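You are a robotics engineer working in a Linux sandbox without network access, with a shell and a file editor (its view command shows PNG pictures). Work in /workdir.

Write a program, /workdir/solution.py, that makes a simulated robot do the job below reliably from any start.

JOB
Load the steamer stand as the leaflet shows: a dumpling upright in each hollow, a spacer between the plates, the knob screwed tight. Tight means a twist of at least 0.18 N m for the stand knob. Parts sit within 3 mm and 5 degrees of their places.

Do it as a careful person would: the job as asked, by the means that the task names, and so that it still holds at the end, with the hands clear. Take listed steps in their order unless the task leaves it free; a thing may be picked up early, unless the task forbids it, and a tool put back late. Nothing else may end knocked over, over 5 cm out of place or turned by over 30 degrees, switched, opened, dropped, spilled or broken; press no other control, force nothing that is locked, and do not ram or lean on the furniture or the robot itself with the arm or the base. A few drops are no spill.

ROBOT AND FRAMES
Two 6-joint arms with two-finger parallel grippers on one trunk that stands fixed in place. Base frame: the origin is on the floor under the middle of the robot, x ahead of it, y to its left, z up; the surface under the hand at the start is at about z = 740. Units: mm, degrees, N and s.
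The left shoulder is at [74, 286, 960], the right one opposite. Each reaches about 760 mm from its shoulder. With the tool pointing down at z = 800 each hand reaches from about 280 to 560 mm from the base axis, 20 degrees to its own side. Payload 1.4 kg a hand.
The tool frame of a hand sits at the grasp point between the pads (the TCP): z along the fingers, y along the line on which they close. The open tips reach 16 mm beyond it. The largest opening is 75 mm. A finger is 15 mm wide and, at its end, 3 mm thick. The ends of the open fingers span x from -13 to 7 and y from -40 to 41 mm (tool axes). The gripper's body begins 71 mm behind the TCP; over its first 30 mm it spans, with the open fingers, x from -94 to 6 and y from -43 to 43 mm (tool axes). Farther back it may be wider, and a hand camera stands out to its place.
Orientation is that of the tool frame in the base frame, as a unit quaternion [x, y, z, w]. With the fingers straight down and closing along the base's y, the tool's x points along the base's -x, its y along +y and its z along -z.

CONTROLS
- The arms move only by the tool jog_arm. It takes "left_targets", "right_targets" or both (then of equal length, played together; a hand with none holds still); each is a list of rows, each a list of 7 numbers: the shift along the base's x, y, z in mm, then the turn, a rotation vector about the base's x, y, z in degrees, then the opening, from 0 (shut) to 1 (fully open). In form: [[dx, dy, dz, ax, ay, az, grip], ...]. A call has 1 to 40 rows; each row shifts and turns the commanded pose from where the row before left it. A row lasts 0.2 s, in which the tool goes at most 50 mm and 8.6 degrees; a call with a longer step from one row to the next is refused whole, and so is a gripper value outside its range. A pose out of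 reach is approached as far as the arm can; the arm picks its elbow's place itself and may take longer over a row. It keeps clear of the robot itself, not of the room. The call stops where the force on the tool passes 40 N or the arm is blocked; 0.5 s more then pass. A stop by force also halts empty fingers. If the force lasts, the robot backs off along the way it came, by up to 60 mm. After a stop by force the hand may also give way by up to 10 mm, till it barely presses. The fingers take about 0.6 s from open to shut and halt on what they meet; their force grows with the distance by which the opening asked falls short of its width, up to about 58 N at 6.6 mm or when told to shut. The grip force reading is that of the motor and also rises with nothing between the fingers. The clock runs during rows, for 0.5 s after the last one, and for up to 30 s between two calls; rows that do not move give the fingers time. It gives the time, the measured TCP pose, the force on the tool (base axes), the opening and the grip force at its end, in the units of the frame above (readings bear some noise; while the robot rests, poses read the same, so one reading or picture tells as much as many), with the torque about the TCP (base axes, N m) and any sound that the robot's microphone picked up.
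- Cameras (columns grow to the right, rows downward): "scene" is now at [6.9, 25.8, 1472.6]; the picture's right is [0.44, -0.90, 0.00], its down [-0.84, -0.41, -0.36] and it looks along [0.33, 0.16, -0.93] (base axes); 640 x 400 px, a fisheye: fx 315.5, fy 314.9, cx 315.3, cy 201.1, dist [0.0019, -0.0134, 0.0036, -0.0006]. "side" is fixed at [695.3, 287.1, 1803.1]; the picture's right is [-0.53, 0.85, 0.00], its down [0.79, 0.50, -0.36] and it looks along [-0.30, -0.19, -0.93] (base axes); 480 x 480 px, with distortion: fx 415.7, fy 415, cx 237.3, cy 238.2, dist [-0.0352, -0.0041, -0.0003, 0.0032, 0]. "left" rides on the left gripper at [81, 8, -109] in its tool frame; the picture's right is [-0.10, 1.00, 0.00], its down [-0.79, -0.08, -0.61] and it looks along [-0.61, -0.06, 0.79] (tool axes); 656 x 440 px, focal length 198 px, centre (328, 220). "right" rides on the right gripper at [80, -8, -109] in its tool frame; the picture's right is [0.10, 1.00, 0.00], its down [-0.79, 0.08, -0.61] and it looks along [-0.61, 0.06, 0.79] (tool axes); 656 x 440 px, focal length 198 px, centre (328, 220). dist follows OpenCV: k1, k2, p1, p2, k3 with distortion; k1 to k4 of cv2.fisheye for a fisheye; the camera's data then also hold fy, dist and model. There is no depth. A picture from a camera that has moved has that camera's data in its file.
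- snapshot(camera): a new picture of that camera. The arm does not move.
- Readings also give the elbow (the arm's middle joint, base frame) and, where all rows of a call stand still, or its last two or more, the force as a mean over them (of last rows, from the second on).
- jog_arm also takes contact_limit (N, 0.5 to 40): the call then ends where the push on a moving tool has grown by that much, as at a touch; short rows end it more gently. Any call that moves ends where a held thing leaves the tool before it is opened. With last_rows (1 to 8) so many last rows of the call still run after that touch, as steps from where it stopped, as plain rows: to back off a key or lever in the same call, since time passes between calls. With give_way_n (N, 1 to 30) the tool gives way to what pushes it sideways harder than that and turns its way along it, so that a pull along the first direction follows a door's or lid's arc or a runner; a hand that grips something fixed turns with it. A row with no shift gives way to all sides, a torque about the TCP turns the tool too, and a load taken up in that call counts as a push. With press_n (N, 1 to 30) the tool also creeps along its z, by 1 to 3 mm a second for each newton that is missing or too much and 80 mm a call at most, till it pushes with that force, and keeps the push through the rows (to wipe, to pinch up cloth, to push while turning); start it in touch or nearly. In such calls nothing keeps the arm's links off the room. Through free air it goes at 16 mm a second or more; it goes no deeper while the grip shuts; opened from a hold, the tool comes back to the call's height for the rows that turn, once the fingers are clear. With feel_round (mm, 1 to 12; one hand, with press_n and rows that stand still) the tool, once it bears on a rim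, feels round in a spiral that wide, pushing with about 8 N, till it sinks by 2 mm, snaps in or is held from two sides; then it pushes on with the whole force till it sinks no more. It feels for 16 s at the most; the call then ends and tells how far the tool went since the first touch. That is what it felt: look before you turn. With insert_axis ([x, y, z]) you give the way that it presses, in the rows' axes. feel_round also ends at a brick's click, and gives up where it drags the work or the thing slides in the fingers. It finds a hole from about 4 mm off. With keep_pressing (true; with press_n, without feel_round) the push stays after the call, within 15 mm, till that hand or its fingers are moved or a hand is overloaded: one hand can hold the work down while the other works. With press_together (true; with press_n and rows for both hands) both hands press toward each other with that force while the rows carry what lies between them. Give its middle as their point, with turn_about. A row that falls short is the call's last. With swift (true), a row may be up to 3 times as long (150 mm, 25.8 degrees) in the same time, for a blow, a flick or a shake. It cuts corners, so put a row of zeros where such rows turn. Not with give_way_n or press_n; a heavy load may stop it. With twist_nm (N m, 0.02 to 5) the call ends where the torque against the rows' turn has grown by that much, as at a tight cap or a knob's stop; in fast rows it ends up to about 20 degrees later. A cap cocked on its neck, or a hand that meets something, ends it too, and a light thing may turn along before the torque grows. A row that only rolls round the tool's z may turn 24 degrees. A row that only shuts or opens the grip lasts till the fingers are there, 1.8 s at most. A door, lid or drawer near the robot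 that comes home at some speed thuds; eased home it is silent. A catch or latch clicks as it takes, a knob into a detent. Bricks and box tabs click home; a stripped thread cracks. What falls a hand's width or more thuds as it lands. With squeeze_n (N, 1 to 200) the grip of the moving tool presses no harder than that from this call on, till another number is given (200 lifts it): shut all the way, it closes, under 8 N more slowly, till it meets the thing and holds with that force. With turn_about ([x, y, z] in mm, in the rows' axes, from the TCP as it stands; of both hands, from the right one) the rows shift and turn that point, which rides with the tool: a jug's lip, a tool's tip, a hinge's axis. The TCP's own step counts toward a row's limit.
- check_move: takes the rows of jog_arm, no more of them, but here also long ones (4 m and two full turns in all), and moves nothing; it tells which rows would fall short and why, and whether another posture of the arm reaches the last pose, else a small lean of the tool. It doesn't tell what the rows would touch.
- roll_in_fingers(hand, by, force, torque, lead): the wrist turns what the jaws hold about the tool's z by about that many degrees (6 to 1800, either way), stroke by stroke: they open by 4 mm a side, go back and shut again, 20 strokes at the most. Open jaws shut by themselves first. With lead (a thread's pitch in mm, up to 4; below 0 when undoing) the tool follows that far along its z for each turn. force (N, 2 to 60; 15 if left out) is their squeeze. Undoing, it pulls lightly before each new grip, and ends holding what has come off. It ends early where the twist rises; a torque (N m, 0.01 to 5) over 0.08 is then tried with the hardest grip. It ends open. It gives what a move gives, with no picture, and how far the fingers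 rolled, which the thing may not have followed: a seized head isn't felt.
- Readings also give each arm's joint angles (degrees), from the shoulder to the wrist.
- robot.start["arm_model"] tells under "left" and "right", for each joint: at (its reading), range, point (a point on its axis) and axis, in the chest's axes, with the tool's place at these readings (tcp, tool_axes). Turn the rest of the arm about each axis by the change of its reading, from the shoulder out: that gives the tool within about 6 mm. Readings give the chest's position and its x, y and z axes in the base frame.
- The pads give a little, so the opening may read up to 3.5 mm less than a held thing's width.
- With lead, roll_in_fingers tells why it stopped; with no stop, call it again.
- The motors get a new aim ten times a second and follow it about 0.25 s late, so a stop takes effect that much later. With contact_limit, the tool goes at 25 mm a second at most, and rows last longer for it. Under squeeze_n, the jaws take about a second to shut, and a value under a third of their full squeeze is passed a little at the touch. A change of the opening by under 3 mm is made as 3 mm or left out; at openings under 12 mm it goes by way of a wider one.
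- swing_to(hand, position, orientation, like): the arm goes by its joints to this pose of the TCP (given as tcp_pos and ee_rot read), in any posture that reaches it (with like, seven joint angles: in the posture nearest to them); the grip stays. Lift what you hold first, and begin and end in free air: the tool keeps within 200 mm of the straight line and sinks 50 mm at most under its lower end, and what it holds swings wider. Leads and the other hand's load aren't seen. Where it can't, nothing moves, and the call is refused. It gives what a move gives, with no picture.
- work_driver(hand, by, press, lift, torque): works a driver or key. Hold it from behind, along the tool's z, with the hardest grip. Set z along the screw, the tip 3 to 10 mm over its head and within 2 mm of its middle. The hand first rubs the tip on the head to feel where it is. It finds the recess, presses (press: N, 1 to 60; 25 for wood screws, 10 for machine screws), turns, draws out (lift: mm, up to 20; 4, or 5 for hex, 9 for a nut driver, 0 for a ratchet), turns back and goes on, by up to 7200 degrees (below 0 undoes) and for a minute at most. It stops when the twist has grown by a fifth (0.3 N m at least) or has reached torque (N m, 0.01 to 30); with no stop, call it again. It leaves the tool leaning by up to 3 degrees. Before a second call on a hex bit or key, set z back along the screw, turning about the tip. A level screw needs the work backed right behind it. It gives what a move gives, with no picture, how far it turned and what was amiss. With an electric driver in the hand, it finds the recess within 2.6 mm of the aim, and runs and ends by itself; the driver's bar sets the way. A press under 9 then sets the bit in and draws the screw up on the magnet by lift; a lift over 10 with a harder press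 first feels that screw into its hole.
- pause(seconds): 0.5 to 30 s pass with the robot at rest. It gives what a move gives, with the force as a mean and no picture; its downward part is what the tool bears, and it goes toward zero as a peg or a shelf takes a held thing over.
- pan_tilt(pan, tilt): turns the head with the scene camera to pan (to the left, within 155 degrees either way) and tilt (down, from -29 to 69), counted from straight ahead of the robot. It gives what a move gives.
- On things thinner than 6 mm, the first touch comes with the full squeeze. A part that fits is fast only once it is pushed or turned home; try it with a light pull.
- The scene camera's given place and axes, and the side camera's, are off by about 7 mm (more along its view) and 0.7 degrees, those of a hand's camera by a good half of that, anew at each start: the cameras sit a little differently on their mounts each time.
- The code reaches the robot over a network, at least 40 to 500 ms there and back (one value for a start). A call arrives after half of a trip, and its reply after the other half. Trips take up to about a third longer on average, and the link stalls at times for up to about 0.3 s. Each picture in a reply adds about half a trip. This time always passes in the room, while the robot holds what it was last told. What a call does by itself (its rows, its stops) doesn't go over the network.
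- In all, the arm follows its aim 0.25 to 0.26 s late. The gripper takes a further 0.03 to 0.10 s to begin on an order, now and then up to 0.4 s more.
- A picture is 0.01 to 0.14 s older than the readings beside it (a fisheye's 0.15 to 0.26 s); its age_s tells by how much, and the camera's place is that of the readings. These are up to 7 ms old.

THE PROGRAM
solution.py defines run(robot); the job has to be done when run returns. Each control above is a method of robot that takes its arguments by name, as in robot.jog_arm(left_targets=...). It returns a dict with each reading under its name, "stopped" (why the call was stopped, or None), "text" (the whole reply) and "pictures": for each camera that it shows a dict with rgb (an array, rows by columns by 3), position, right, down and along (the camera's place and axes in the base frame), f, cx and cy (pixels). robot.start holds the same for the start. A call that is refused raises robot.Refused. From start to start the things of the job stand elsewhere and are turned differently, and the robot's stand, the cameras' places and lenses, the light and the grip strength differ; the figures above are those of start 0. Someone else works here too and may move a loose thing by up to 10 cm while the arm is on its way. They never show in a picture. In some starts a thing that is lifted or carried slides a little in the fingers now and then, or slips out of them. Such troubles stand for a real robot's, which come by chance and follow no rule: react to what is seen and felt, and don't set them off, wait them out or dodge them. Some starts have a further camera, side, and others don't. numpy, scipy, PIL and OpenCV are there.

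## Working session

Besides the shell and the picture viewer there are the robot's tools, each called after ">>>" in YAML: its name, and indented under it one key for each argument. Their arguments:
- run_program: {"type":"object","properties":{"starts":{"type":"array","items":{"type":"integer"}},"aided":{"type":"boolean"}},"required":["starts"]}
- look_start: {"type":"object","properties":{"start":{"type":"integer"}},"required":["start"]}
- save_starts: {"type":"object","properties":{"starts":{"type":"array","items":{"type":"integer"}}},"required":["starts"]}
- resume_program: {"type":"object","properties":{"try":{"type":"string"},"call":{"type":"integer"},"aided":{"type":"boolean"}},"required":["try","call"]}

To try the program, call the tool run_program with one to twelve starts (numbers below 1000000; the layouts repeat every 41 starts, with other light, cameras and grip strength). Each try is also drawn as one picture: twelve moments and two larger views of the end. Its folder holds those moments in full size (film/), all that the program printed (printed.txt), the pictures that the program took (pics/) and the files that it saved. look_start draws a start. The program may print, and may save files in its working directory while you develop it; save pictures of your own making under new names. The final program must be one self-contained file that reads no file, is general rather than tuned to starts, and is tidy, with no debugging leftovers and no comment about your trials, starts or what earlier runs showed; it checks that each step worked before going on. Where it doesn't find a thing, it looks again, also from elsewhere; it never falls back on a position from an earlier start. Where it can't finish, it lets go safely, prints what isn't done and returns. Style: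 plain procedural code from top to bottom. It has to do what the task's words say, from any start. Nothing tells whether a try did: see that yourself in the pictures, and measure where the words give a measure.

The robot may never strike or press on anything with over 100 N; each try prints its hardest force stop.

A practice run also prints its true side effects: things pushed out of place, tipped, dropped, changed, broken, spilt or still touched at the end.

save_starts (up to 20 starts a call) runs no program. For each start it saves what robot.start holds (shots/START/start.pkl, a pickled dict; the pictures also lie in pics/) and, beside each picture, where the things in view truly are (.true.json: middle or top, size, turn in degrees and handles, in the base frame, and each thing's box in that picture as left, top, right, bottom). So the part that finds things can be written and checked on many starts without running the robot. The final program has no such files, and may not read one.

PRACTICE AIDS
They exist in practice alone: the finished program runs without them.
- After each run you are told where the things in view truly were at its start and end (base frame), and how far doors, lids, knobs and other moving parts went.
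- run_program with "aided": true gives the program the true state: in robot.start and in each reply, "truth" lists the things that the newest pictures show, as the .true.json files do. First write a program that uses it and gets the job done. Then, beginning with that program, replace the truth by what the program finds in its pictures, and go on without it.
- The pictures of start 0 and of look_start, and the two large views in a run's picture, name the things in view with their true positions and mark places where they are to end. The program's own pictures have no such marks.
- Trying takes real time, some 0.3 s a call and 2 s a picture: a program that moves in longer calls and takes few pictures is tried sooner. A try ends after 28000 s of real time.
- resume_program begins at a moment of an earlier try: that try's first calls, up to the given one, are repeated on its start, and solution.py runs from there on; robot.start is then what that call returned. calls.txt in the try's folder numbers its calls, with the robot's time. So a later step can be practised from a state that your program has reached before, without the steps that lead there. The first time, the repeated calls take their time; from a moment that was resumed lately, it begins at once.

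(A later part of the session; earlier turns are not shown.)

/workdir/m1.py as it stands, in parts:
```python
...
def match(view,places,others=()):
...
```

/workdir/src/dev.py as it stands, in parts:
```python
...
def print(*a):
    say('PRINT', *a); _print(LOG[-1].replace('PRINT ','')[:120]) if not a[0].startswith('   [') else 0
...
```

>>> run_program:
  starts: [455,456,458,459,460,461,462,463,464,466,467,468]
  aided: true

```text
start 455: the program ran to its end; ended at 1471 s after 1302 calls; force stops 0; side effects: steam dumpling broken; picture: runs/060_start455/film.png
truly, at the start (base frame, mm): steamer stand middle [373.0, 244.0, 824.0], turned -176.0 degrees; steamer plate middle [246.0, 415.0, 754.0], turned -90.0 degrees; rice dumpling middle [220.0, 64.0, 764.0], turned -96.0 degrees; rice dumpling middle [213.0, -4.0, 764.0], turned -59.0 degrees; rice dumpling middle [206.0, -71.0, 764.0], turned -22.0 degrees; rice dumpling middle [199.0, -139.0, 764.0], turned 15.0 degrees; brass spacer middle [539.0, 184.0, 752.0], turned -103.0 degrees; steamer plate middle [246.0, 615.0, 754.0], turned -70.0 degrees; rice dumpling middle [287.0, 57.0, 764.0], turned -59.0 degrees; rice dumpling middle [280.0, -11.0, 764.0], turned -22.0 degrees; rice dumpling middle [274.0, -78.0, 764.0], turned 15.0 degrees; rice dumpling middle [267.0, -146.0, 764.0], turned 52.0 degrees; brass spacer middle [475.0, 103.0, 752.0], turned 140.0 degrees; steamer plate middle [418.0, 515.0, 754.0], turned -50.0 degrees; rice dumpling middle [355.0, 50.0, 764.0], turned -22.0 degrees; rice dumpling middle [348.0, -17.0, 764.0], turned 15.0 degrees
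truly, at the end (base frame, mm): steamer stand middle [373.0, 244.0, 824.0], turned -176.0 degrees; steamer plate middle [246.0, 415.0, 754.0], turned -90.0 degrees; rice dumpling middle [219.0, 64.0, 764.0], turned -94.0 degrees; rice dumpling middle [213.0, -4.0, 764.0], turned -59.0 degrees; rice dumpling middle [206.0, -71.0, 764.0], turned -22.0 degrees; rice dumpling middle [199.0, -139.0, 764.0], turned 15.0 degrees; brass spacer middle [539.0, 184.0, 752.0], turned -103.0 degrees; steamer plate middle [246.0, 615.0, 754.0], turned -70.0 degrees; rice dumpling middle [288.0, 56.0, 764.0], turned -60.0 degrees; rice dumpling middle [281.0, -7.0, 764.0], turned -22.0 degrees; rice dumpling middle [273.0, -74.0, 764.0], turned 14.0 degrees; rice dumpling middle [268.0, -144.0, 764.0], turned 50.0 degrees; brass spacer middle [475.0, 103.0, 752.0], turned 140.0 degrees; steamer plate middle [418.0, 515.0, 754.0], turned -50.0 degrees; rice dumpling middle [356.0, 48.0, 764.0], turned -21.0 degrees; rice dumpling middle [348.0, -17.0, 764.0], turned 10.0 degrees
real 940 cpu 39

start 456: the program ran to its end; ended at 2415 s after 1528 calls; force stops 0; side effects: steam dumpling broken; picture: runs/060_start456/film.png
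truly, at the start (base frame, mm): steamer stand middle [493.0, 194.0, 824.0], turned -150.0 degrees; steamer plate middle [348.0, 396.0, 754.0], turned -93.0 degrees; rice dumpling middle [310.0, 47.0, 764.0], turned -92.0 degrees; rice dumpling middle [308.0, -21.0, 764.0], turned -55.0 degrees; rice dumpling middle [307.0, -89.0, 764.0], turned -18.0 degrees; rice dumpling middle [305.0, -157.0, 764.0], turned 19.0 degrees; brass spacer middle [629.0, 79.0, 752.0], turned 24.0 degrees; steamer plate middle [355.0, 609.0, 754.0], turned -67.0 degrees; rice dumpling middle [378.0, 46.0, 764.0], turned -55.0 degrees; rice dumpling middle [376.0, -22.0, 764.0], turned -18.0 degrees; rice dumpling middle [375.0, -90.0, 764.0], turned 19.0 degrees; rice dumpling middle [373.0, -158.0, 764.0], turned 56.0 degrees; brass spacer middle [556.0, 50.0, 752.0], turned 97.0 degrees; steamer plate middle [518.0, 515.0, 754.0], turned -50.0 degrees; rice dumpling middle [446.0, 44.0, 764.0], turned -18.0 degrees; rice dumpling middle [444.0, -24.0, 764.0], turned 19.0 degrees
truly, at the end (base frame, mm): steamer stand middle [493.0, 194.0, 824.0], turned -150.0 degrees; steamer plate middle [348.0, 396.0, 754.0], turned -93.0 degrees; rice dumpling middle [313.0, 48.0, 764.0], turned -97.0 degrees; rice dumpling middle [311.0, -17.0, 764.0], turned -52.0 degrees; rice dumpling middle [309.0, -86.0, 764.0], turned -11.0 degrees; rice dumpling middle [303.0, -153.0, 764.0], turned 14.0 degrees; brass spacer middle [629.0, 79.0, 752.0], turned 24.0 degrees; steamer plate middle [355.0, 609.0, 754.0], turned -67.0 degrees; rice dumpling middle [378.0, 45.0, 764.0], turned -60.0 degrees; rice dumpling middle [376.0, -19.0, 764.0], turned -22.0 degrees; rice dumpling middle [393.0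, -115.0, 764.0], turned 18.0 degrees; rice dumpling middle [374.0, -158.0, 764.0], turned 51.0 degrees; brass spacer middle [556.0, 50.0, 752.0], turned 97.0 degrees; steamer plate middle [518.0, 515.0, 754.0], turned -50.0 degrees; rice dumpling middle [448.0, 45.0, 764.0], turned -19.0 degrees; rice dumpling middle [444.0, -24.0, 764.0], turned 16.0 degrees
real 1299 cpu 46

start 458: the program ran to its end; ended at 1917 s after 1712 calls; force stops 0; side effects: none; picture: runs/060_start458/film.png
truly, at the start (base frame, mm): steamer stand middle [486.0, 96.0, 824.0], turned -76.0 degrees; steamer plate middle [383.0, 283.0, 754.0], turned -83.0 degrees; rice dumpling middle [305.0, -74.0, 764.0], turned -93.0 degrees; rice dumpling middle [301.0, -142.0, 764.0], turned -56.0 degrees; rice dumpling middle [298.0, -210.0, 764.0], turned -19.0 degrees; rice dumpling middle [294.0, -278.0, 764.0], turned 18.0 degrees; brass spacer middle [608.0, 63.0, 752.0], turned -111.0 degrees; steamer plate middle [393.0, 538.0, 754.0], turned -87.0 degrees; rice dumpling middle [373.0, -78.0, 764.0], turned -56.0 degrees; rice dumpling middle [369.0, -146.0, 764.0], turned -19.0 degrees; rice dumpling middle [366.0, -214.0, 764.0], turned 18.0 degrees; rice dumpling middle [362.0, -282.0, 764.0], turned 55.0 degrees; brass spacer middle [618.0, -61.0, 752.0], turned -89.0 degrees; steamer plate middle [518.0, 415.0, 754.0], turned -50.0 degrees; rice dumpling middle [441.0, -82.0, 764.0], turned -19.0 degrees; rice dumpling middle [437.0, -149.0, 764.0], turned 18.0 degrees
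truly, at the end (base frame, mm): steamer stand middle [486.0, 96.0, 824.0], turned -76.0 degrees; steamer plate middle [383.0, 283.0, 754.0], turned -83.0 degrees; rice dumpling middle [306.0, -74.0, 764.0], turned -96.0 degrees; rice dumpling middle [301.0, -140.0, 764.0], turned -52.0 degrees; rice dumpling middle [298.0, -206.0, 764.0], turned -17.0 degrees; rice dumpling middle [293.0, -277.0, 764.0], turned 13.0 degrees; brass spacer middle [608.0, 63.0, 752.0], turned -111.0 degrees; steamer plate middle [393.0, 538.0, 754.0], turned -87.0 degrees; rice dumpling middle [370.0, -76.0, 764.0], turned -56.0 degrees; rice dumpling middle [368.0, -141.0, 764.0], turned -14.0 degrees; rice dumpling middle [366.0, -212.0, 764.0], turned 20.0 degrees; rice dumpling middle [360.0, -279.0, 764.0], turned 60.0 degrees; brass spacer middle [618.0, -61.0, 752.0], turned -89.0 degrees; steamer plate middle [518.0, 415.0, 754.0], turned -50.0 degrees; rice dumpling middle [443.0, -80.0, 764.0], turned -5.0 degrees; rice dumpling middle [437.0, -147.0, 764.0], turned 15.0 degrees
real 1144 cpu 43

start 459: the program ran to its end; ended at 2695 s after 1754 calls; force stops 0; side effects: none; picture: runs/060_start459/film.png
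truly, at the start (base frame, mm): steamer stand middle [468.0, 92.0, 824.0], turned 7.0 degrees; steamer plate middle [271.0, 275.0, 754.0], turned -91.0 degrees; rice dumpling middle [274.0, -70.0, 764.0], turned -89.0 degrees; rice dumpling middle [275.0, -138.0, 764.0], turned -52.0 degrees; rice dumpling middle [276.0, -206.0, 764.0], turned -15.0 degrees; rice dumpling middle [278.0, -274.0, 764.0], turned 22.0 degrees; brass spacer middle [584.0, -35.0, 752.0], turned -11.0 degrees; steamer plate middle [331.0, 512.0, 754.0], turned -73.0 degrees; rice dumpling middle [342.0, -69.0, 764.0], turned -52.0 degrees; rice dumpling middle [343.0, -137.0, 764.0], turned -15.0 degrees; rice dumpling middle [344.0, -205.0, 764.0], turned 22.0 degrees; rice dumpling middle [346.0, -273.0, 764.0], turned 59.0 degrees; brass spacer middle [615.0, -98.0, 752.0], turned -116.0 degrees; steamer plate middle [463.0, 346.0, 754.0], turned -27.0 degrees; rice dumpling middle [410.0, -67.0, 764.0], turned -15.0 degrees; rice dumpling middle [411.0, -135.0, 764.0], turned 22.0 degrees
truly, at the end (base frame, mm): steamer stand middle [468.0, 92.0, 824.0], turned 7.0 degrees; steamer plate middle [271.0, 275.0, 754.0], turned -91.0 degrees; rice dumpling middle [276.0, -65.0, 764.0], turned -89.0 degrees; rice dumpling middle [276.0, -133.0, 764.0], turned -45.0 degrees; rice dumpling middle [279.0, -204.0, 764.0], turned -16.0 degrees; rice dumpling middle [279.0, -273.0, 764.0], turned 19.0 degrees; brass spacer middle [584.0, -35.0, 752.0], turned -11.0 degrees; steamer plate middle [331.0, 512.0, 754.0], turned -73.0 degrees; rice dumpling middle [339.0, -68.0, 764.0], turned -46.0 degrees; rice dumpling middle [345.0, -134.0, 764.0], turned -9.0 degrees; rice dumpling middle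 [345.0, -204.0, 764.0], turned 20.0 degrees; rice dumpling middle [344.0, -270.0, 764.0], turned 60.0 degrees; brass spacer middle [615.0, -98.0, 752.0], turned -116.0 degrees; steamer plate middle [463.0, 346.0, 754.0], turned -27.0 degrees; rice dumpling middle [411.0, -66.0, 764.0], turned -16.0 degrees; rice dumpling middle [413.0, -133.0, 764.0], turned 20.0 degrees
real 1469 cpu 43

start 460: the program ran to its end; ended at 2142 s after 1804 calls; force stops 0; side effects: none; picture: runs/060_start460/film.png
truly, at the start (base frame, mm): steamer stand middle [515.0, 225.0, 824.0], turned -57.0 degrees; steamer plate middle [396.0, 415.0, 754.0], turned -90.0 degrees; rice dumpling middle [369.0, 75.0, 764.0], turned -91.0 degrees; rice dumpling middle [368.0, 7.0, 764.0], turned -54.0 degrees; rice dumpling middle [367.0, -61.0, 764.0], turned -17.0 degrees; rice dumpling middle [365.0, -129.0, 764.0], turned 20.0 degrees; brass spacer middle [620.0, 78.0, 752.0], turned -36.0 degrees; steamer plate middle [439.0, 647.0, 754.0], turned -89.0 degrees; rice dumpling middle [437.0, 74.0, 764.0], turned -54.0 degrees; rice dumpling middle [436.0, 6.0, 764.0], turned -17.0 degrees; rice dumpling middle [435.0, -62.0, 764.0], turned 20.0 degrees; rice dumpling middle [433.0, -130.0, 764.0], turned 57.0 degrees; brass spacer middle [688.0, 41.0, 752.0], turned -124.0 degrees; steamer plate middle [568.0, 515.0, 754.0], turned -50.0 degrees; rice dumpling middle [505.0, 73.0, 764.0], turned -17.0 degrees; rice dumpling middle [504.0, 5.0, 764.0], turned 20.0 degrees
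truly, at the end (base frame, mm): steamer stand middle [515.0, 225.0, 824.0], turned -57.0 degrees; steamer plate middle [396.0, 415.0, 754.0], turned -90.0 degrees; rice dumpling middle [372.0, 74.0, 764.0], turned -95.0 degrees; rice dumpling middle [372.0, 5.0, 764.0], turned -60.0 degrees; rice dumpling middle [367.0, -60.0, 764.0], turned -13.0 degrees; rice dumpling middle [364.0, -125.0, 764.0], turned 14.0 degrees; brass spacer middle [620.0, 78.0, 752.0], turned -36.0 degrees; steamer plate middle [439.0, 647.0, 754.0], turned -89.0 degrees; rice dumpling middle [433.0, 73.0, 764.0], turned -50.0 degrees; rice dumpling middle [434.0, 10.0, 764.0], turned -24.0 degrees; rice dumpling middle [435.0, -59.0, 764.0], turned 27.0 degrees; rice dumpling middle [435.0, -128.0, 764.0], turned 50.0 degrees; brass spacer middle [688.0, 41.0, 752.0], turned -124.0 degrees; steamer plate middle [568.0, 515.0, 754.0], turned -50.0 degrees; rice dumpling middle [507.0, 71.0, 764.0], turned -17.0 degrees; rice dumpling middle [505.0, 4.0, 764.0], turned 15.0 degrees
real 1208 cpu 46

start 461: the program ran to its end; ended at 1634 s after 1384 calls; force stops 0; side effects: steam dumpling broken; picture: runs/060_start461/film.png
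truly, at the start (base frame, mm): steamer stand middle [456.0, 175.0, 824.0], turned -109.0 degrees; steamer plate middle [296.0, 365.0, 754.0], turned -90.0 degrees; rice dumpling middle [230.0, 18.0, 764.0], turned -91.0 degrees; rice dumpling middle [229.0, -50.0, 764.0], turned -54.0 degrees; rice dumpling middle [228.0, -118.0, 764.0], turned -17.0 degrees; rice dumpling middle [227.0, -186.0, 764.0], turned 20.0 degrees; brass spacer middle [465.0, 1.0, 752.0], turned -50.0 degrees; steamer plate middle [365.0, 614.0, 754.0], turned -69.0 degrees; rice dumpling middle [298.0, 17.0, 764.0], turned -54.0 degrees; rice dumpling middle [297.0, -51.0, 764.0], turned -17.0 degrees; rice dumpling middle [296.0, -119.0, 764.0], turned 20.0 degrees; rice dumpling middle [295.0, -187.0, 764.0], turned 57.0 degrees; brass spacer middle [612.0, -39.0, 752.0], turned -69.0 degrees; steamer plate middle [468.0, 465.0, 754.0], turned -50.0 degrees; rice dumpling middle [366.0, 16.0, 764.0], turned -17.0 degrees; rice dumpling middle [365.0, -52.0, 764.0], turned 20.0 degrees
truly, at the end (base frame, mm): steamer stand middle [456.0, 175.0, 824.0], turned -109.0 degrees; steamer plate middle [296.0, 365.0, 754.0], turned -90.0 degrees; rice dumpling middle [230.0, 16.0, 764.0], turned -92.0 degrees; rice dumpling middle [229.0, -50.0, 764.0], turned -54.0 degrees; rice dumpling middle [225.0, -116.0, 764.0], turned -13.0 degrees; rice dumpling middle [224.0, -184.0, 764.0], turned 24.0 degrees; brass spacer middle [465.0, 1.0, 752.0], turned -50.0 degrees; steamer plate middle [365.0, 614.0, 754.0], turned -69.0 degrees; rice dumpling middle [299.0, 15.0, 764.0], turned -52.0 degrees; rice dumpling middle [274.0, -32.0, 764.0], turned -9.0 degrees; rice dumpling middle [294.0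, -114.0, 764.0], turned 19.0 degrees; rice dumpling middle [292.0, -186.0, 764.0], turned 59.0 degrees; brass spacer middle [612.0, -39.0, 752.0], turned -69.0 degrees; steamer plate middle [468.0, 465.0, 754.0], turned -50.0 degrees; rice dumpling middle [371.0, 16.0, 764.0], turned -12.0 degrees; rice dumpling middle [365.0, -48.0, 764.0], turned 20.0 degrees
real 989 cpu 40

start 462: the program ran to its end; ended at 2313 s after 1735 calls; force stops 0; side effects: none; picture: runs/060_start462/film.png
truly, at the start (base frame, mm): steamer stand middle [538.0, 66.0, 824.0], turned -116.0 degrees; steamer plate middle [335.0, 180.0, 754.0], turned -93.0 degrees; rice dumpling middle [301.0, -147.0, 764.0], turned -91.0 degrees; rice dumpling middle [300.0, -215.0, 764.0], turned -54.0 degrees; rice dumpling middle [299.0, -283.0, 764.0], turned -17.0 degrees; rice dumpling middle [298.0, -351.0, 764.0], turned 20.0 degrees; brass spacer middle [518.0, -176.0, 752.0], turned -62.0 degrees; steamer plate middle [421.0, 477.0, 754.0], turned -76.0 degrees; rice dumpling middle [369.0, -148.0, 764.0], turned -54.0 degrees; rice dumpling middle [368.0, -216.0, 764.0], turned -17.0 degrees; rice dumpling middle [367.0, -284.0, 764.0], turned 20.0 degrees; rice dumpling middle [366.0, -352.0, 764.0], turned 57.0 degrees; brass spacer middle [582.0, -135.0, 752.0], turned 122.0 degrees; steamer plate middle [518.0, 315.0, 754.0], turned -50.0 degrees; rice dumpling middle [437.0, -149.0, 764.0], turned -17.0 degrees; rice dumpling middle [436.0, -217.0, 764.0], turned 20.0 degrees
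truly, at the end (base frame, mm): steamer stand middle [538.0, 66.0, 824.0], turned -116.0 degrees; steamer plate middle [335.0, 180.0, 754.0], turned -93.0 degrees; rice dumpling middle [304.0, -148.0, 764.0], turned -103.0 degrees; rice dumpling middle [301.0, -213.0, 764.0], turned -52.0 degrees; rice dumpling middle [301.0, -282.0, 764.0], turned -15.0 degrees; rice dumpling middle [301.0, -351.0, 764.0], turned 23.0 degrees; brass spacer middle [518.0, -176.0, 752.0], turned -62.0 degrees; steamer plate middle [421.0, 477.0, 754.0], turned -76.0 degrees; rice dumpling middle [368.0, -147.0, 764.0], turned -64.0 degrees; rice dumpling middle [368.0, -214.0, 764.0], turned -15.0 degrees; rice dumpling middle [367.0, -284.0, 764.0], turned 28.0 degrees; rice dumpling middle [365.0, -353.0, 764.0], turned 64.0 degrees; brass spacer middle [582.0, -135.0, 752.0], turned 122.0 degrees; steamer plate middle [518.0, 315.0, 754.0], turned -50.0 degrees; rice dumpling middle [439.0, -148.0, 764.0], turned -15.0 degrees; rice dumpling middle [436.0, -217.0, 764.0], turned 21.0 degrees
real 1325 cpu 43

start 463: the program ran to its end; ended at 2139 s after 1797 calls; force stops 0; side effects: none; picture: runs/060_start463/film.png
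truly, at the start (base frame, mm): steamer stand middle [487.0, 166.0, 824.0], turned -63.0 degrees; steamer plate middle [346.0, 365.0, 754.0], turned -90.0 degrees; rice dumpling middle [321.0, -25.0, 764.0], turned -95.0 degrees; rice dumpling middle [316.0, -93.0, 764.0], turned -58.0 degrees; rice dumpling middle [310.0, -161.0, 764.0], turned -21.0 degrees; rice dumpling middle [305.0, -229.0, 764.0], turned 16.0 degrees; brass spacer middle [634.0, 39.0, 752.0], turned -92.0 degrees; steamer plate middle [399.0, 607.0, 754.0], turned -65.0 degrees; rice dumpling middle [389.0, -31.0, 764.0], turned -58.0 degrees; rice dumpling middle [384.0, -98.0, 764.0], turned -21.0 degrees; rice dumpling middle [378.0, -166.0, 764.0], turned 16.0 degrees; rice dumpling middle [373.0, -234.0, 764.0], turned 53.0 degrees; brass spacer middle [563.0, -22.0, 752.0], turned -85.0 degrees; steamer plate middle [558.0, 405.0, 754.0], turned -52.0 degrees; rice dumpling middle [457.0, -36.0, 764.0], turned -21.0 degrees; rice dumpling middle [451.0, -104.0, 764.0], turned 16.0 degrees
truly, at the end (base frame, mm): steamer stand middle [487.0, 166.0, 824.0], turned -63.0 degrees; steamer plate middle [346.0, 365.0, 754.0], turned -90.0 degrees; rice dumpling middle [322.0, -25.0, 764.0], turned -86.0 degrees; rice dumpling middle [317.0, -91.0, 764.0], turned -57.0 degrees; rice dumpling middle [310.0, -157.0, 764.0], turned -17.0 degrees; rice dumpling middle [304.0, -225.0, 764.0], turned 26.0 degrees; brass spacer middle [634.0, 39.0, 752.0], turned -92.0 degrees; steamer plate middle [399.0, 607.0, 754.0], turned -65.0 degrees; rice dumpling middle [383.0, -27.0, 764.0], turned -60.0 degrees; rice dumpling middle [384.0, -97.0, 764.0], turned -17.0 degrees; rice dumpling middle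 [380.0, -165.0, 764.0], turned 20.0 degrees; rice dumpling middle [372.0, -232.0, 764.0], turned 50.0 degrees; brass spacer middle [563.0, -22.0, 752.0], turned -85.0 degrees; steamer plate middle [558.0, 405.0, 754.0], turned -52.0 degrees; rice dumpling middle [451.0, -38.0, 764.0], turned -24.0 degrees; rice dumpling middle [452.0, -102.0, 764.0], turned 20.0 degrees
real 1207 cpu 43

start 464: the program ran to its end; ended at 2090 s after 1790 calls; force stops 0; side effects: none; picture: runs/060_start464/film.png
truly, at the start (base frame, mm): steamer stand middle [578.0, 107.0, 824.0], turned -16.0 degrees; steamer plate middle [384.0, 249.0, 754.0], turned -90.0 degrees; rice dumpling middle [329.0, -93.0, 764.0], turned -88.0 degrees; rice dumpling middle [332.0, -161.0, 764.0], turned -51.0 degrees; rice dumpling middle [335.0, -229.0, 764.0], turned -14.0 degrees; rice dumpling middle [337.0, -297.0, 764.0], turned 23.0 degrees; brass spacer middle [610.0, -41.0, 752.0], turned -137.0 degrees; steamer plate middle [401.0, 468.0, 754.0], turned -71.0 degrees; rice dumpling middle [397.0, -91.0, 764.0], turned -51.0 degrees; rice dumpling middle [400.0, -158.0, 764.0], turned -14.0 degrees; rice dumpling middle [403.0, -226.0, 764.0], turned 23.0 degrees; rice dumpling middle [405.0, -294.0, 764.0], turned 60.0 degrees; brass spacer middle [595.0, -144.0, 752.0], turned -116.0 degrees; steamer plate middle [568.0, 365.0, 754.0], turned -50.0 degrees; rice dumpling middle [465.0, -88.0, 764.0], turned -14.0 degrees; rice dumpling middle [468.0, -156.0, 764.0], turned 23.0 degrees
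truly, at the end (base frame, mm): steamer stand middle [578.0, 107.0, 824.0], turned -16.0 degrees; steamer plate middle [384.0, 249.0, 754.0], turned -90.0 degrees; rice dumpling middle [332.0, -90.0, 764.0], turned -78.0 degrees; rice dumpling middle [330.0, -157.0, 764.0], turned -45.0 degrees; rice dumpling middle [336.0, -229.0, 764.0], turned -16.0 degrees; rice dumpling middle [336.0, -294.0, 764.0], turned 26.0 degrees; brass spacer middle [610.0, -41.0, 752.0], turned -137.0 degrees; steamer plate middle [401.0, 468.0, 754.0], turned -71.0 degrees; rice dumpling middle [392.0, -90.0, 764.0], turned -42.0 degrees; rice dumpling middle [400.0, -156.0, 764.0], turned -17.0 degrees; rice dumpling middle [404.0, -227.0, 764.0], turned 21.0 degrees; rice dumpling middle [405.0, -294.0, 764.0], turned 59.0 degrees; brass spacer middle [595.0, -144.0, 752.0], turned -116.0 degrees; steamer plate middle [568.0, 365.0, 754.0], turned -50.0 degrees; rice dumpling middle [464.0, -85.0, 764.0], turned -15.0 degrees; rice dumpling middle [469.0, -154.0, 764.0], turned 23.0 degrees
real 1200 cpu 42

start 466: the program ran to its end; ended at 2021 s after 1843 calls; force stops 0; side effects: none; picture: runs/060_start466/film.png
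truly, at the start (base frame, mm): steamer stand middle [522.0, 154.0, 824.0], turned -97.0 degrees; steamer plate middle [414.0, 344.0, 754.0], turned -90.0 degrees; rice dumpling middle [335.0, 6.0, 764.0], turned -86.0 degrees; rice dumpling middle [340.0, -62.0, 764.0], turned -49.0 degrees; rice dumpling middle [345.0, -129.0, 764.0], turned -12.0 degrees; rice dumpling middle [350.0, -197.0, 764.0], turned 25.0 degrees; brass spacer middle [667.0, 9.0, 752.0], turned 166.0 degrees; steamer plate middle [429.0, 603.0, 754.0], turned -69.0 degrees; rice dumpling middle [402.0, 11.0, 764.0], turned -49.0 degrees; rice dumpling middle [407.0, -56.0, 764.0], turned -12.0 degrees; rice dumpling middle [413.0, -124.0, 764.0], turned 25.0 degrees; rice dumpling middle [418.0, -192.0, 764.0], turned 62.0 degrees; brass spacer middle [561.0, 11.0, 752.0], turned -69.0 degrees; steamer plate middle [598.0, 493.0, 754.0], turned -49.0 degrees; rice dumpling middle [470.0, 16.0, 764.0], turned -12.0 degrees; rice dumpling middle [475.0, -51.0, 764.0], turned 25.0 degrees
truly, at the end (base frame, mm): steamer stand middle [522.0, 154.0, 824.0], turned -97.0 degrees; steamer plate middle [414.0, 344.0, 754.0], turned -90.0 degrees; rice dumpling middle [337.0, 5.0, 764.0], turned -86.0 degrees; rice dumpling middle [340.0, -61.0, 764.0], turned -49.0 degrees; rice dumpling middle [345.0, -127.0, 764.0], turned -6.0 degrees; rice dumpling middle [352.0, -196.0, 764.0], turned 20.0 degrees; brass spacer middle [667.0, 9.0, 752.0], turned 166.0 degrees; steamer plate middle [429.0, 603.0, 754.0], turned -69.0 degrees; rice dumpling middle [405.0, 12.0, 764.0], turned -52.0 degrees; rice dumpling middle [407.0, -55.0, 764.0], turned -9.0 degrees; rice dumpling middle [414.0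, -122.0, 764.0], turned 30.0 degrees; rice dumpling middle [413.0, -190.0, 764.0], turned 70.0 degrees; brass spacer middle [561.0, 11.0, 752.0], turned -69.0 degrees; steamer plate middle [598.0, 493.0, 754.0], turned -49.0 degrees; rice dumpling middle [470.0, 16.0, 764.0], turned -12.0 degrees; rice dumpling middle [475.0, -52.0, 764.0], turned 20.0 degrees
real 1184 cpu 47

start 467: the program ran to its end; ended at 2551 s after 1846 calls; force stops 0; side effects: none; picture: runs/060_start467/film.png
truly, at the start (base frame, mm): steamer stand middle [528.0, 138.0, 824.0], turned -106.0 degrees; steamer plate middle [396.0, 315.0, 754.0], turned -90.0 degrees; rice dumpling middle [342.0, -45.0, 764.0], turned -89.0 degrees; rice dumpling middle [343.0, -113.0, 764.0], turned -52.0 degrees; rice dumpling middle [344.0, -181.0, 764.0], turned -15.0 degrees; rice dumpling middle [344.0, -249.0, 764.0], turned 22.0 degrees; brass spacer middle [659.0, -41.0, 752.0], turned -108.0 degrees; steamer plate middle [438.0, 572.0, 754.0], turned -52.0 degrees; rice dumpling middle [410.0, -45.0, 764.0], turned -52.0 degrees; rice dumpling middle [411.0, -113.0, 764.0], turned -15.0 degrees; rice dumpling middle [412.0, -181.0, 764.0], turned 22.0 degrees; rice dumpling middle [412.0, -249.0, 764.0], turned 59.0 degrees; brass spacer middle [572.0, -119.0, 752.0], turned -66.0 degrees; steamer plate middle [587.0, 385.0, 754.0], turned -50.0 degrees; rice dumpling middle [478.0, -44.0, 764.0], turned -15.0 degrees; rice dumpling middle [479.0, -112.0, 764.0], turned 22.0 degrees
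truly, at the end (base frame, mm): steamer stand middle [528.0, 138.0, 824.0], turned -106.0 degrees; steamer plate middle [396.0, 315.0, 754.0], turned -90.0 degrees; rice dumpling middle [343.0, -43.0, 764.0], turned -92.0 degrees; rice dumpling middle [344.0, -111.0, 764.0], turned -51.0 degrees; rice dumpling middle [344.0, -180.0, 764.0], turned -16.0 degrees; rice dumpling middle [346.0, -248.0, 764.0], turned 18.0 degrees; brass spacer middle [659.0, -41.0, 752.0], turned -108.0 degrees; steamer plate middle [438.0, 572.0, 754.0], turned -52.0 degrees; rice dumpling middle [407.0, -43.0, 764.0], turned -48.0 degrees; rice dumpling middle [412.0, -111.0, 764.0], turned -11.0 degrees; rice dumpling middle [414.0, -178.0, 764.0], turned 20.0 degrees; rice dumpling middle [411.0, -247.0, 764.0], turned 60.0 degrees; brass spacer middle [572.0, -119.0, 752.0], turned -66.0 degrees; steamer plate middle [587.0, 385.0, 754.0], turned -50.0 degrees; rice dumpling middle [479.0, -40.0, 764.0], turned -18.0 degrees; rice dumpling middle [479.0, -112.0, 764.0], turned 21.0 degrees
real 1395 cpu 44

start 468: the program ran to its end; ended at 1912 s after 1705 calls; force stops 0; side effects: none; picture: runs/060_start468/film.png
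truly, at the start (base frame, mm): steamer stand middle [475.0, 164.0, 824.0], turned -132.0 degrees; steamer plate middle [291.0, 359.0, 754.0], turned -90.0 degrees; rice dumpling middle [265.0, -10.0, 764.0], turned -96.0 degrees; rice dumpling middle [258.0, -78.0, 764.0], turned -59.0 degrees; rice dumpling middle [250.0, -146.0, 764.0], turned -22.0 degrees; rice dumpling middle [243.0, -213.0, 764.0], turned 15.0 degrees; brass spacer middle [507.0, 36.0, 752.0], turned -76.0 degrees; steamer plate middle [304.0, 577.0, 754.0], turned -75.0 degrees; rice dumpling middle [332.0, -18.0, 764.0], turned -59.0 degrees; rice dumpling middle [325.0, -85.0, 764.0], turned -22.0 degrees; rice dumpling middle [318.0, -153.0, 764.0], turned 15.0 degrees; rice dumpling middle [311.0, -220.0, 764.0], turned 52.0 degrees; brass spacer middle [614.0, -37.0, 752.0], turned -88.0 degrees; steamer plate middle [497.0, 412.0, 754.0], turned -43.0 degrees; rice dumpling middle [400.0, -25.0, 764.0], turned -22.0 degrees; rice dumpling middle [393.0, -92.0, 764.0], turned 15.0 degrees
truly, at the end (base frame, mm): steamer stand middle [475.0, 164.0, 824.0], turned -132.0 degrees; steamer plate middle [291.0, 359.0, 754.0], turned -90.0 degrees; rice dumpling middle [265.0, -9.0, 764.0], turned -94.0 degrees; rice dumpling middle [259.0, -77.0, 764.0], turned -68.0 degrees; rice dumpling middle [250.0, -141.0, 764.0], turned -32.0 degrees; rice dumpling middle [243.0, -210.0, 764.0], turned 14.0 degrees; brass spacer middle [507.0, 36.0, 752.0], turned -76.0 degrees; steamer plate middle [304.0, 577.0, 754.0], turned -75.0 degrees; rice dumpling middle [331.0, -16.0, 764.0], turned -65.0 degrees; rice dumpling middle [326.0, -82.0, 764.0], turned -28.0 degrees; rice dumpling middle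 [317.0, -148.0, 764.0], turned 24.0 degrees; rice dumpling middle [312.0, -219.0, 764.0], turned 50.0 degrees; brass spacer middle [614.0, -37.0, 752.0], turned -88.0 degrees; steamer plate middle [497.0, 412.0, 754.0], turned -43.0 degrees; rice dumpling middle [399.0, -23.0, 764.0], turned -30.0 degrees; rice dumpling middle [393.0, -92.0, 764.0], turned 10.0 degrees
real 1115 cpu 43
```

```bash
cd /workdir; cat > gs15.py <<'EOF'
import sys,glob,re,numpy as np
S={}
for run in sorted(glob.glob(f'/workdir/runs/{sys.argv[1]}_*')):
    slow=[]
    for l in open(run+'/log.txt'):
        if 'slow jaws' in l: slow.append(l.strip())
        m=re.match(r'\[(\d+) \d+s\] G (\S+) (\w) (\S+) (\d+) (.*)',l)
        if not m: continue
        G=[(float(a),float(b)) for a,b in re.findall(r'(\d+\.\d)/(\d+\.\d)',m[6])]
        s=S.setdefault(m[2],[0,0,0]); s[0]+=len(G); s[2]+=len(slow)
        bad=G and (G[-1][0]<27.5 or sum(G[-1])<32.8)
        if bad or 'TROUBLE' in l: s[1]+=bool(bad); print(run[-8:],m[1],m[2],m[6][-70:],slow[-2:])
        slow=[]
print(S)
EOF
python3 gs15.py 060 2>&1 | tail -30
```

```text
start455 163 3.45 0.7/4.1 30.1/3.9 31.9/2.5 31.3/3.0 31.6/3.0 31.3/3.0 31.0/2.9 26.0/5.3 ['[146 218s] slow jaws 26.0 5.3', '[153 225s] slow jaws 25.7 6.2']
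start455 485 3.45 TROUBLE eft arm has come to the end of its reach []
start455 845 3.2 4.5 31.9/3.7 31.9/3.9 TROUBLE eft arm has come to the end of its reach []
start456 403 3.2 31.9/3.3 32.5/2.2 32.2/2.7 31.9/3.5 31.6/3.4 32.3/2.8 25.4/3.5 ['[386 654s] slow jaws 25.6 3.9', '[393 664s] slow jaws 26.5 2.8']
start456 543 3.2 TROUBLE the dumpling is not where it was []
start461 635 3.2 TROUBLE ght arm has come to the end of its reach []
start461 782 3.2 TROUBLE the dumpling is not where it was []
start461 955 3.2 25.9/7.2 ['[938 1122s] slow jaws 28.8 2.3', '[945 1130s] slow jaws 25.9 6.6']
start463 1797 3.2 1.5/2.6 31.2/3.1 31.8/2.4 30.0/4.5 31.5/2.2 30.0/4.9 30.9/3.8 28.5/4.0 ['[1779 2118s] slow jaws 27.9 5.7', '[1786 2126s] slow jaws 28.8 4.2']
{'3.45': [988, 1, 103], '3.2': [905, 3, 90]}
```

```bash
cd /workdir; ls; ls bak | tail -5; cat build.sh; wc -l src/*.py; cp -r src bak/s061
```

```text
aik.py
ba0.py
bak
bl.py
bl2.py
build.sh
casts.py
cg.py
cl.py
devlib.py
dn.py
e1.py
ed.py
en.py
ex1.py
ex10.py
ex11.py
ex12.py
ex13.py
ex14.py
ex15.py
ex16.py
ex17.py
ex18.py
ex19.py
ex2.py
ex3.py
ex4.py
ex5.py
ex6.py
ex7.py
ex8.py
ex9.py
fd.pkl
fd1.py
fd2.py
fit0.py
fit1.py
fr0.py
fr1.py
fr2.py
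g1.py
g15.py
g2.py
g3.py
g4.py
g5.py
gr.py
gs.py
gs10.py
gs11.py
gs12.py
gs13.py
gs14.py
gs15.py
gs2.py
gs3.py
gs4.py
gs5.py
gs6.py
gs7.py
gs8.py
gs9.py
gv.py
gz.py
hb.py
hb2.py
hb3.py
hol.pkl
hv.py
kin.py
lg.py
lst.py
m1.py
m2.py
m3.py
m4.py
m5.py
m6.py
nz.py
nz2.py
nz3.py
nz4.py
nz5.py
nz6.py
nz7.py
o0.txt
o1.txt
o2.txt
off.py
pe.py
pe2.py
pe3.py
pe4.py
pics
pl.pkl
pl0.py
pl1.py
pl2.py
pl3.py
pl4.py
pl5.py
ps.pkl
pt.py
pw.py
q1.py
q2.py
q3.py
q4.py
q5.py
rp.py
runs
shots
show.py
sight9.pkl
sl.py
slam0.py
solution.py
sp1.py
src
start0
states.txt
t1.py
t2.py
t3.py
t4.py
th.py
tl.py
tl2.py
tr.py
u1.py
u2.py
u3.py
v
vw.py
s041
s042
s046
s049
s054
#!/bin/bash
# ./build.sh            -> final program; ./build.sh FILE -> dev build with FILE as main (defines body(robot))
cd /workdir
if [ -z "$1" ]; then cat src/p*.py > solution.py
else (cat src/p*.py src/dev.py $1; echo; echo "def run(robot): dev_run(robot, body)") > solution.py; fi
python3 -c "import ast;ast.parse(open('solution.py').read())" && wc -l solution.py
    96 src/dev.py
   229 src/p1_kin.py
   225 src/p2_motion.py
   317 src/p3_calib.py
   465 src/p4_things.py
   246 src/p5_plan.py
   494 src/p6_skills.py
   569 src/p7_job.py
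  2641 total
```

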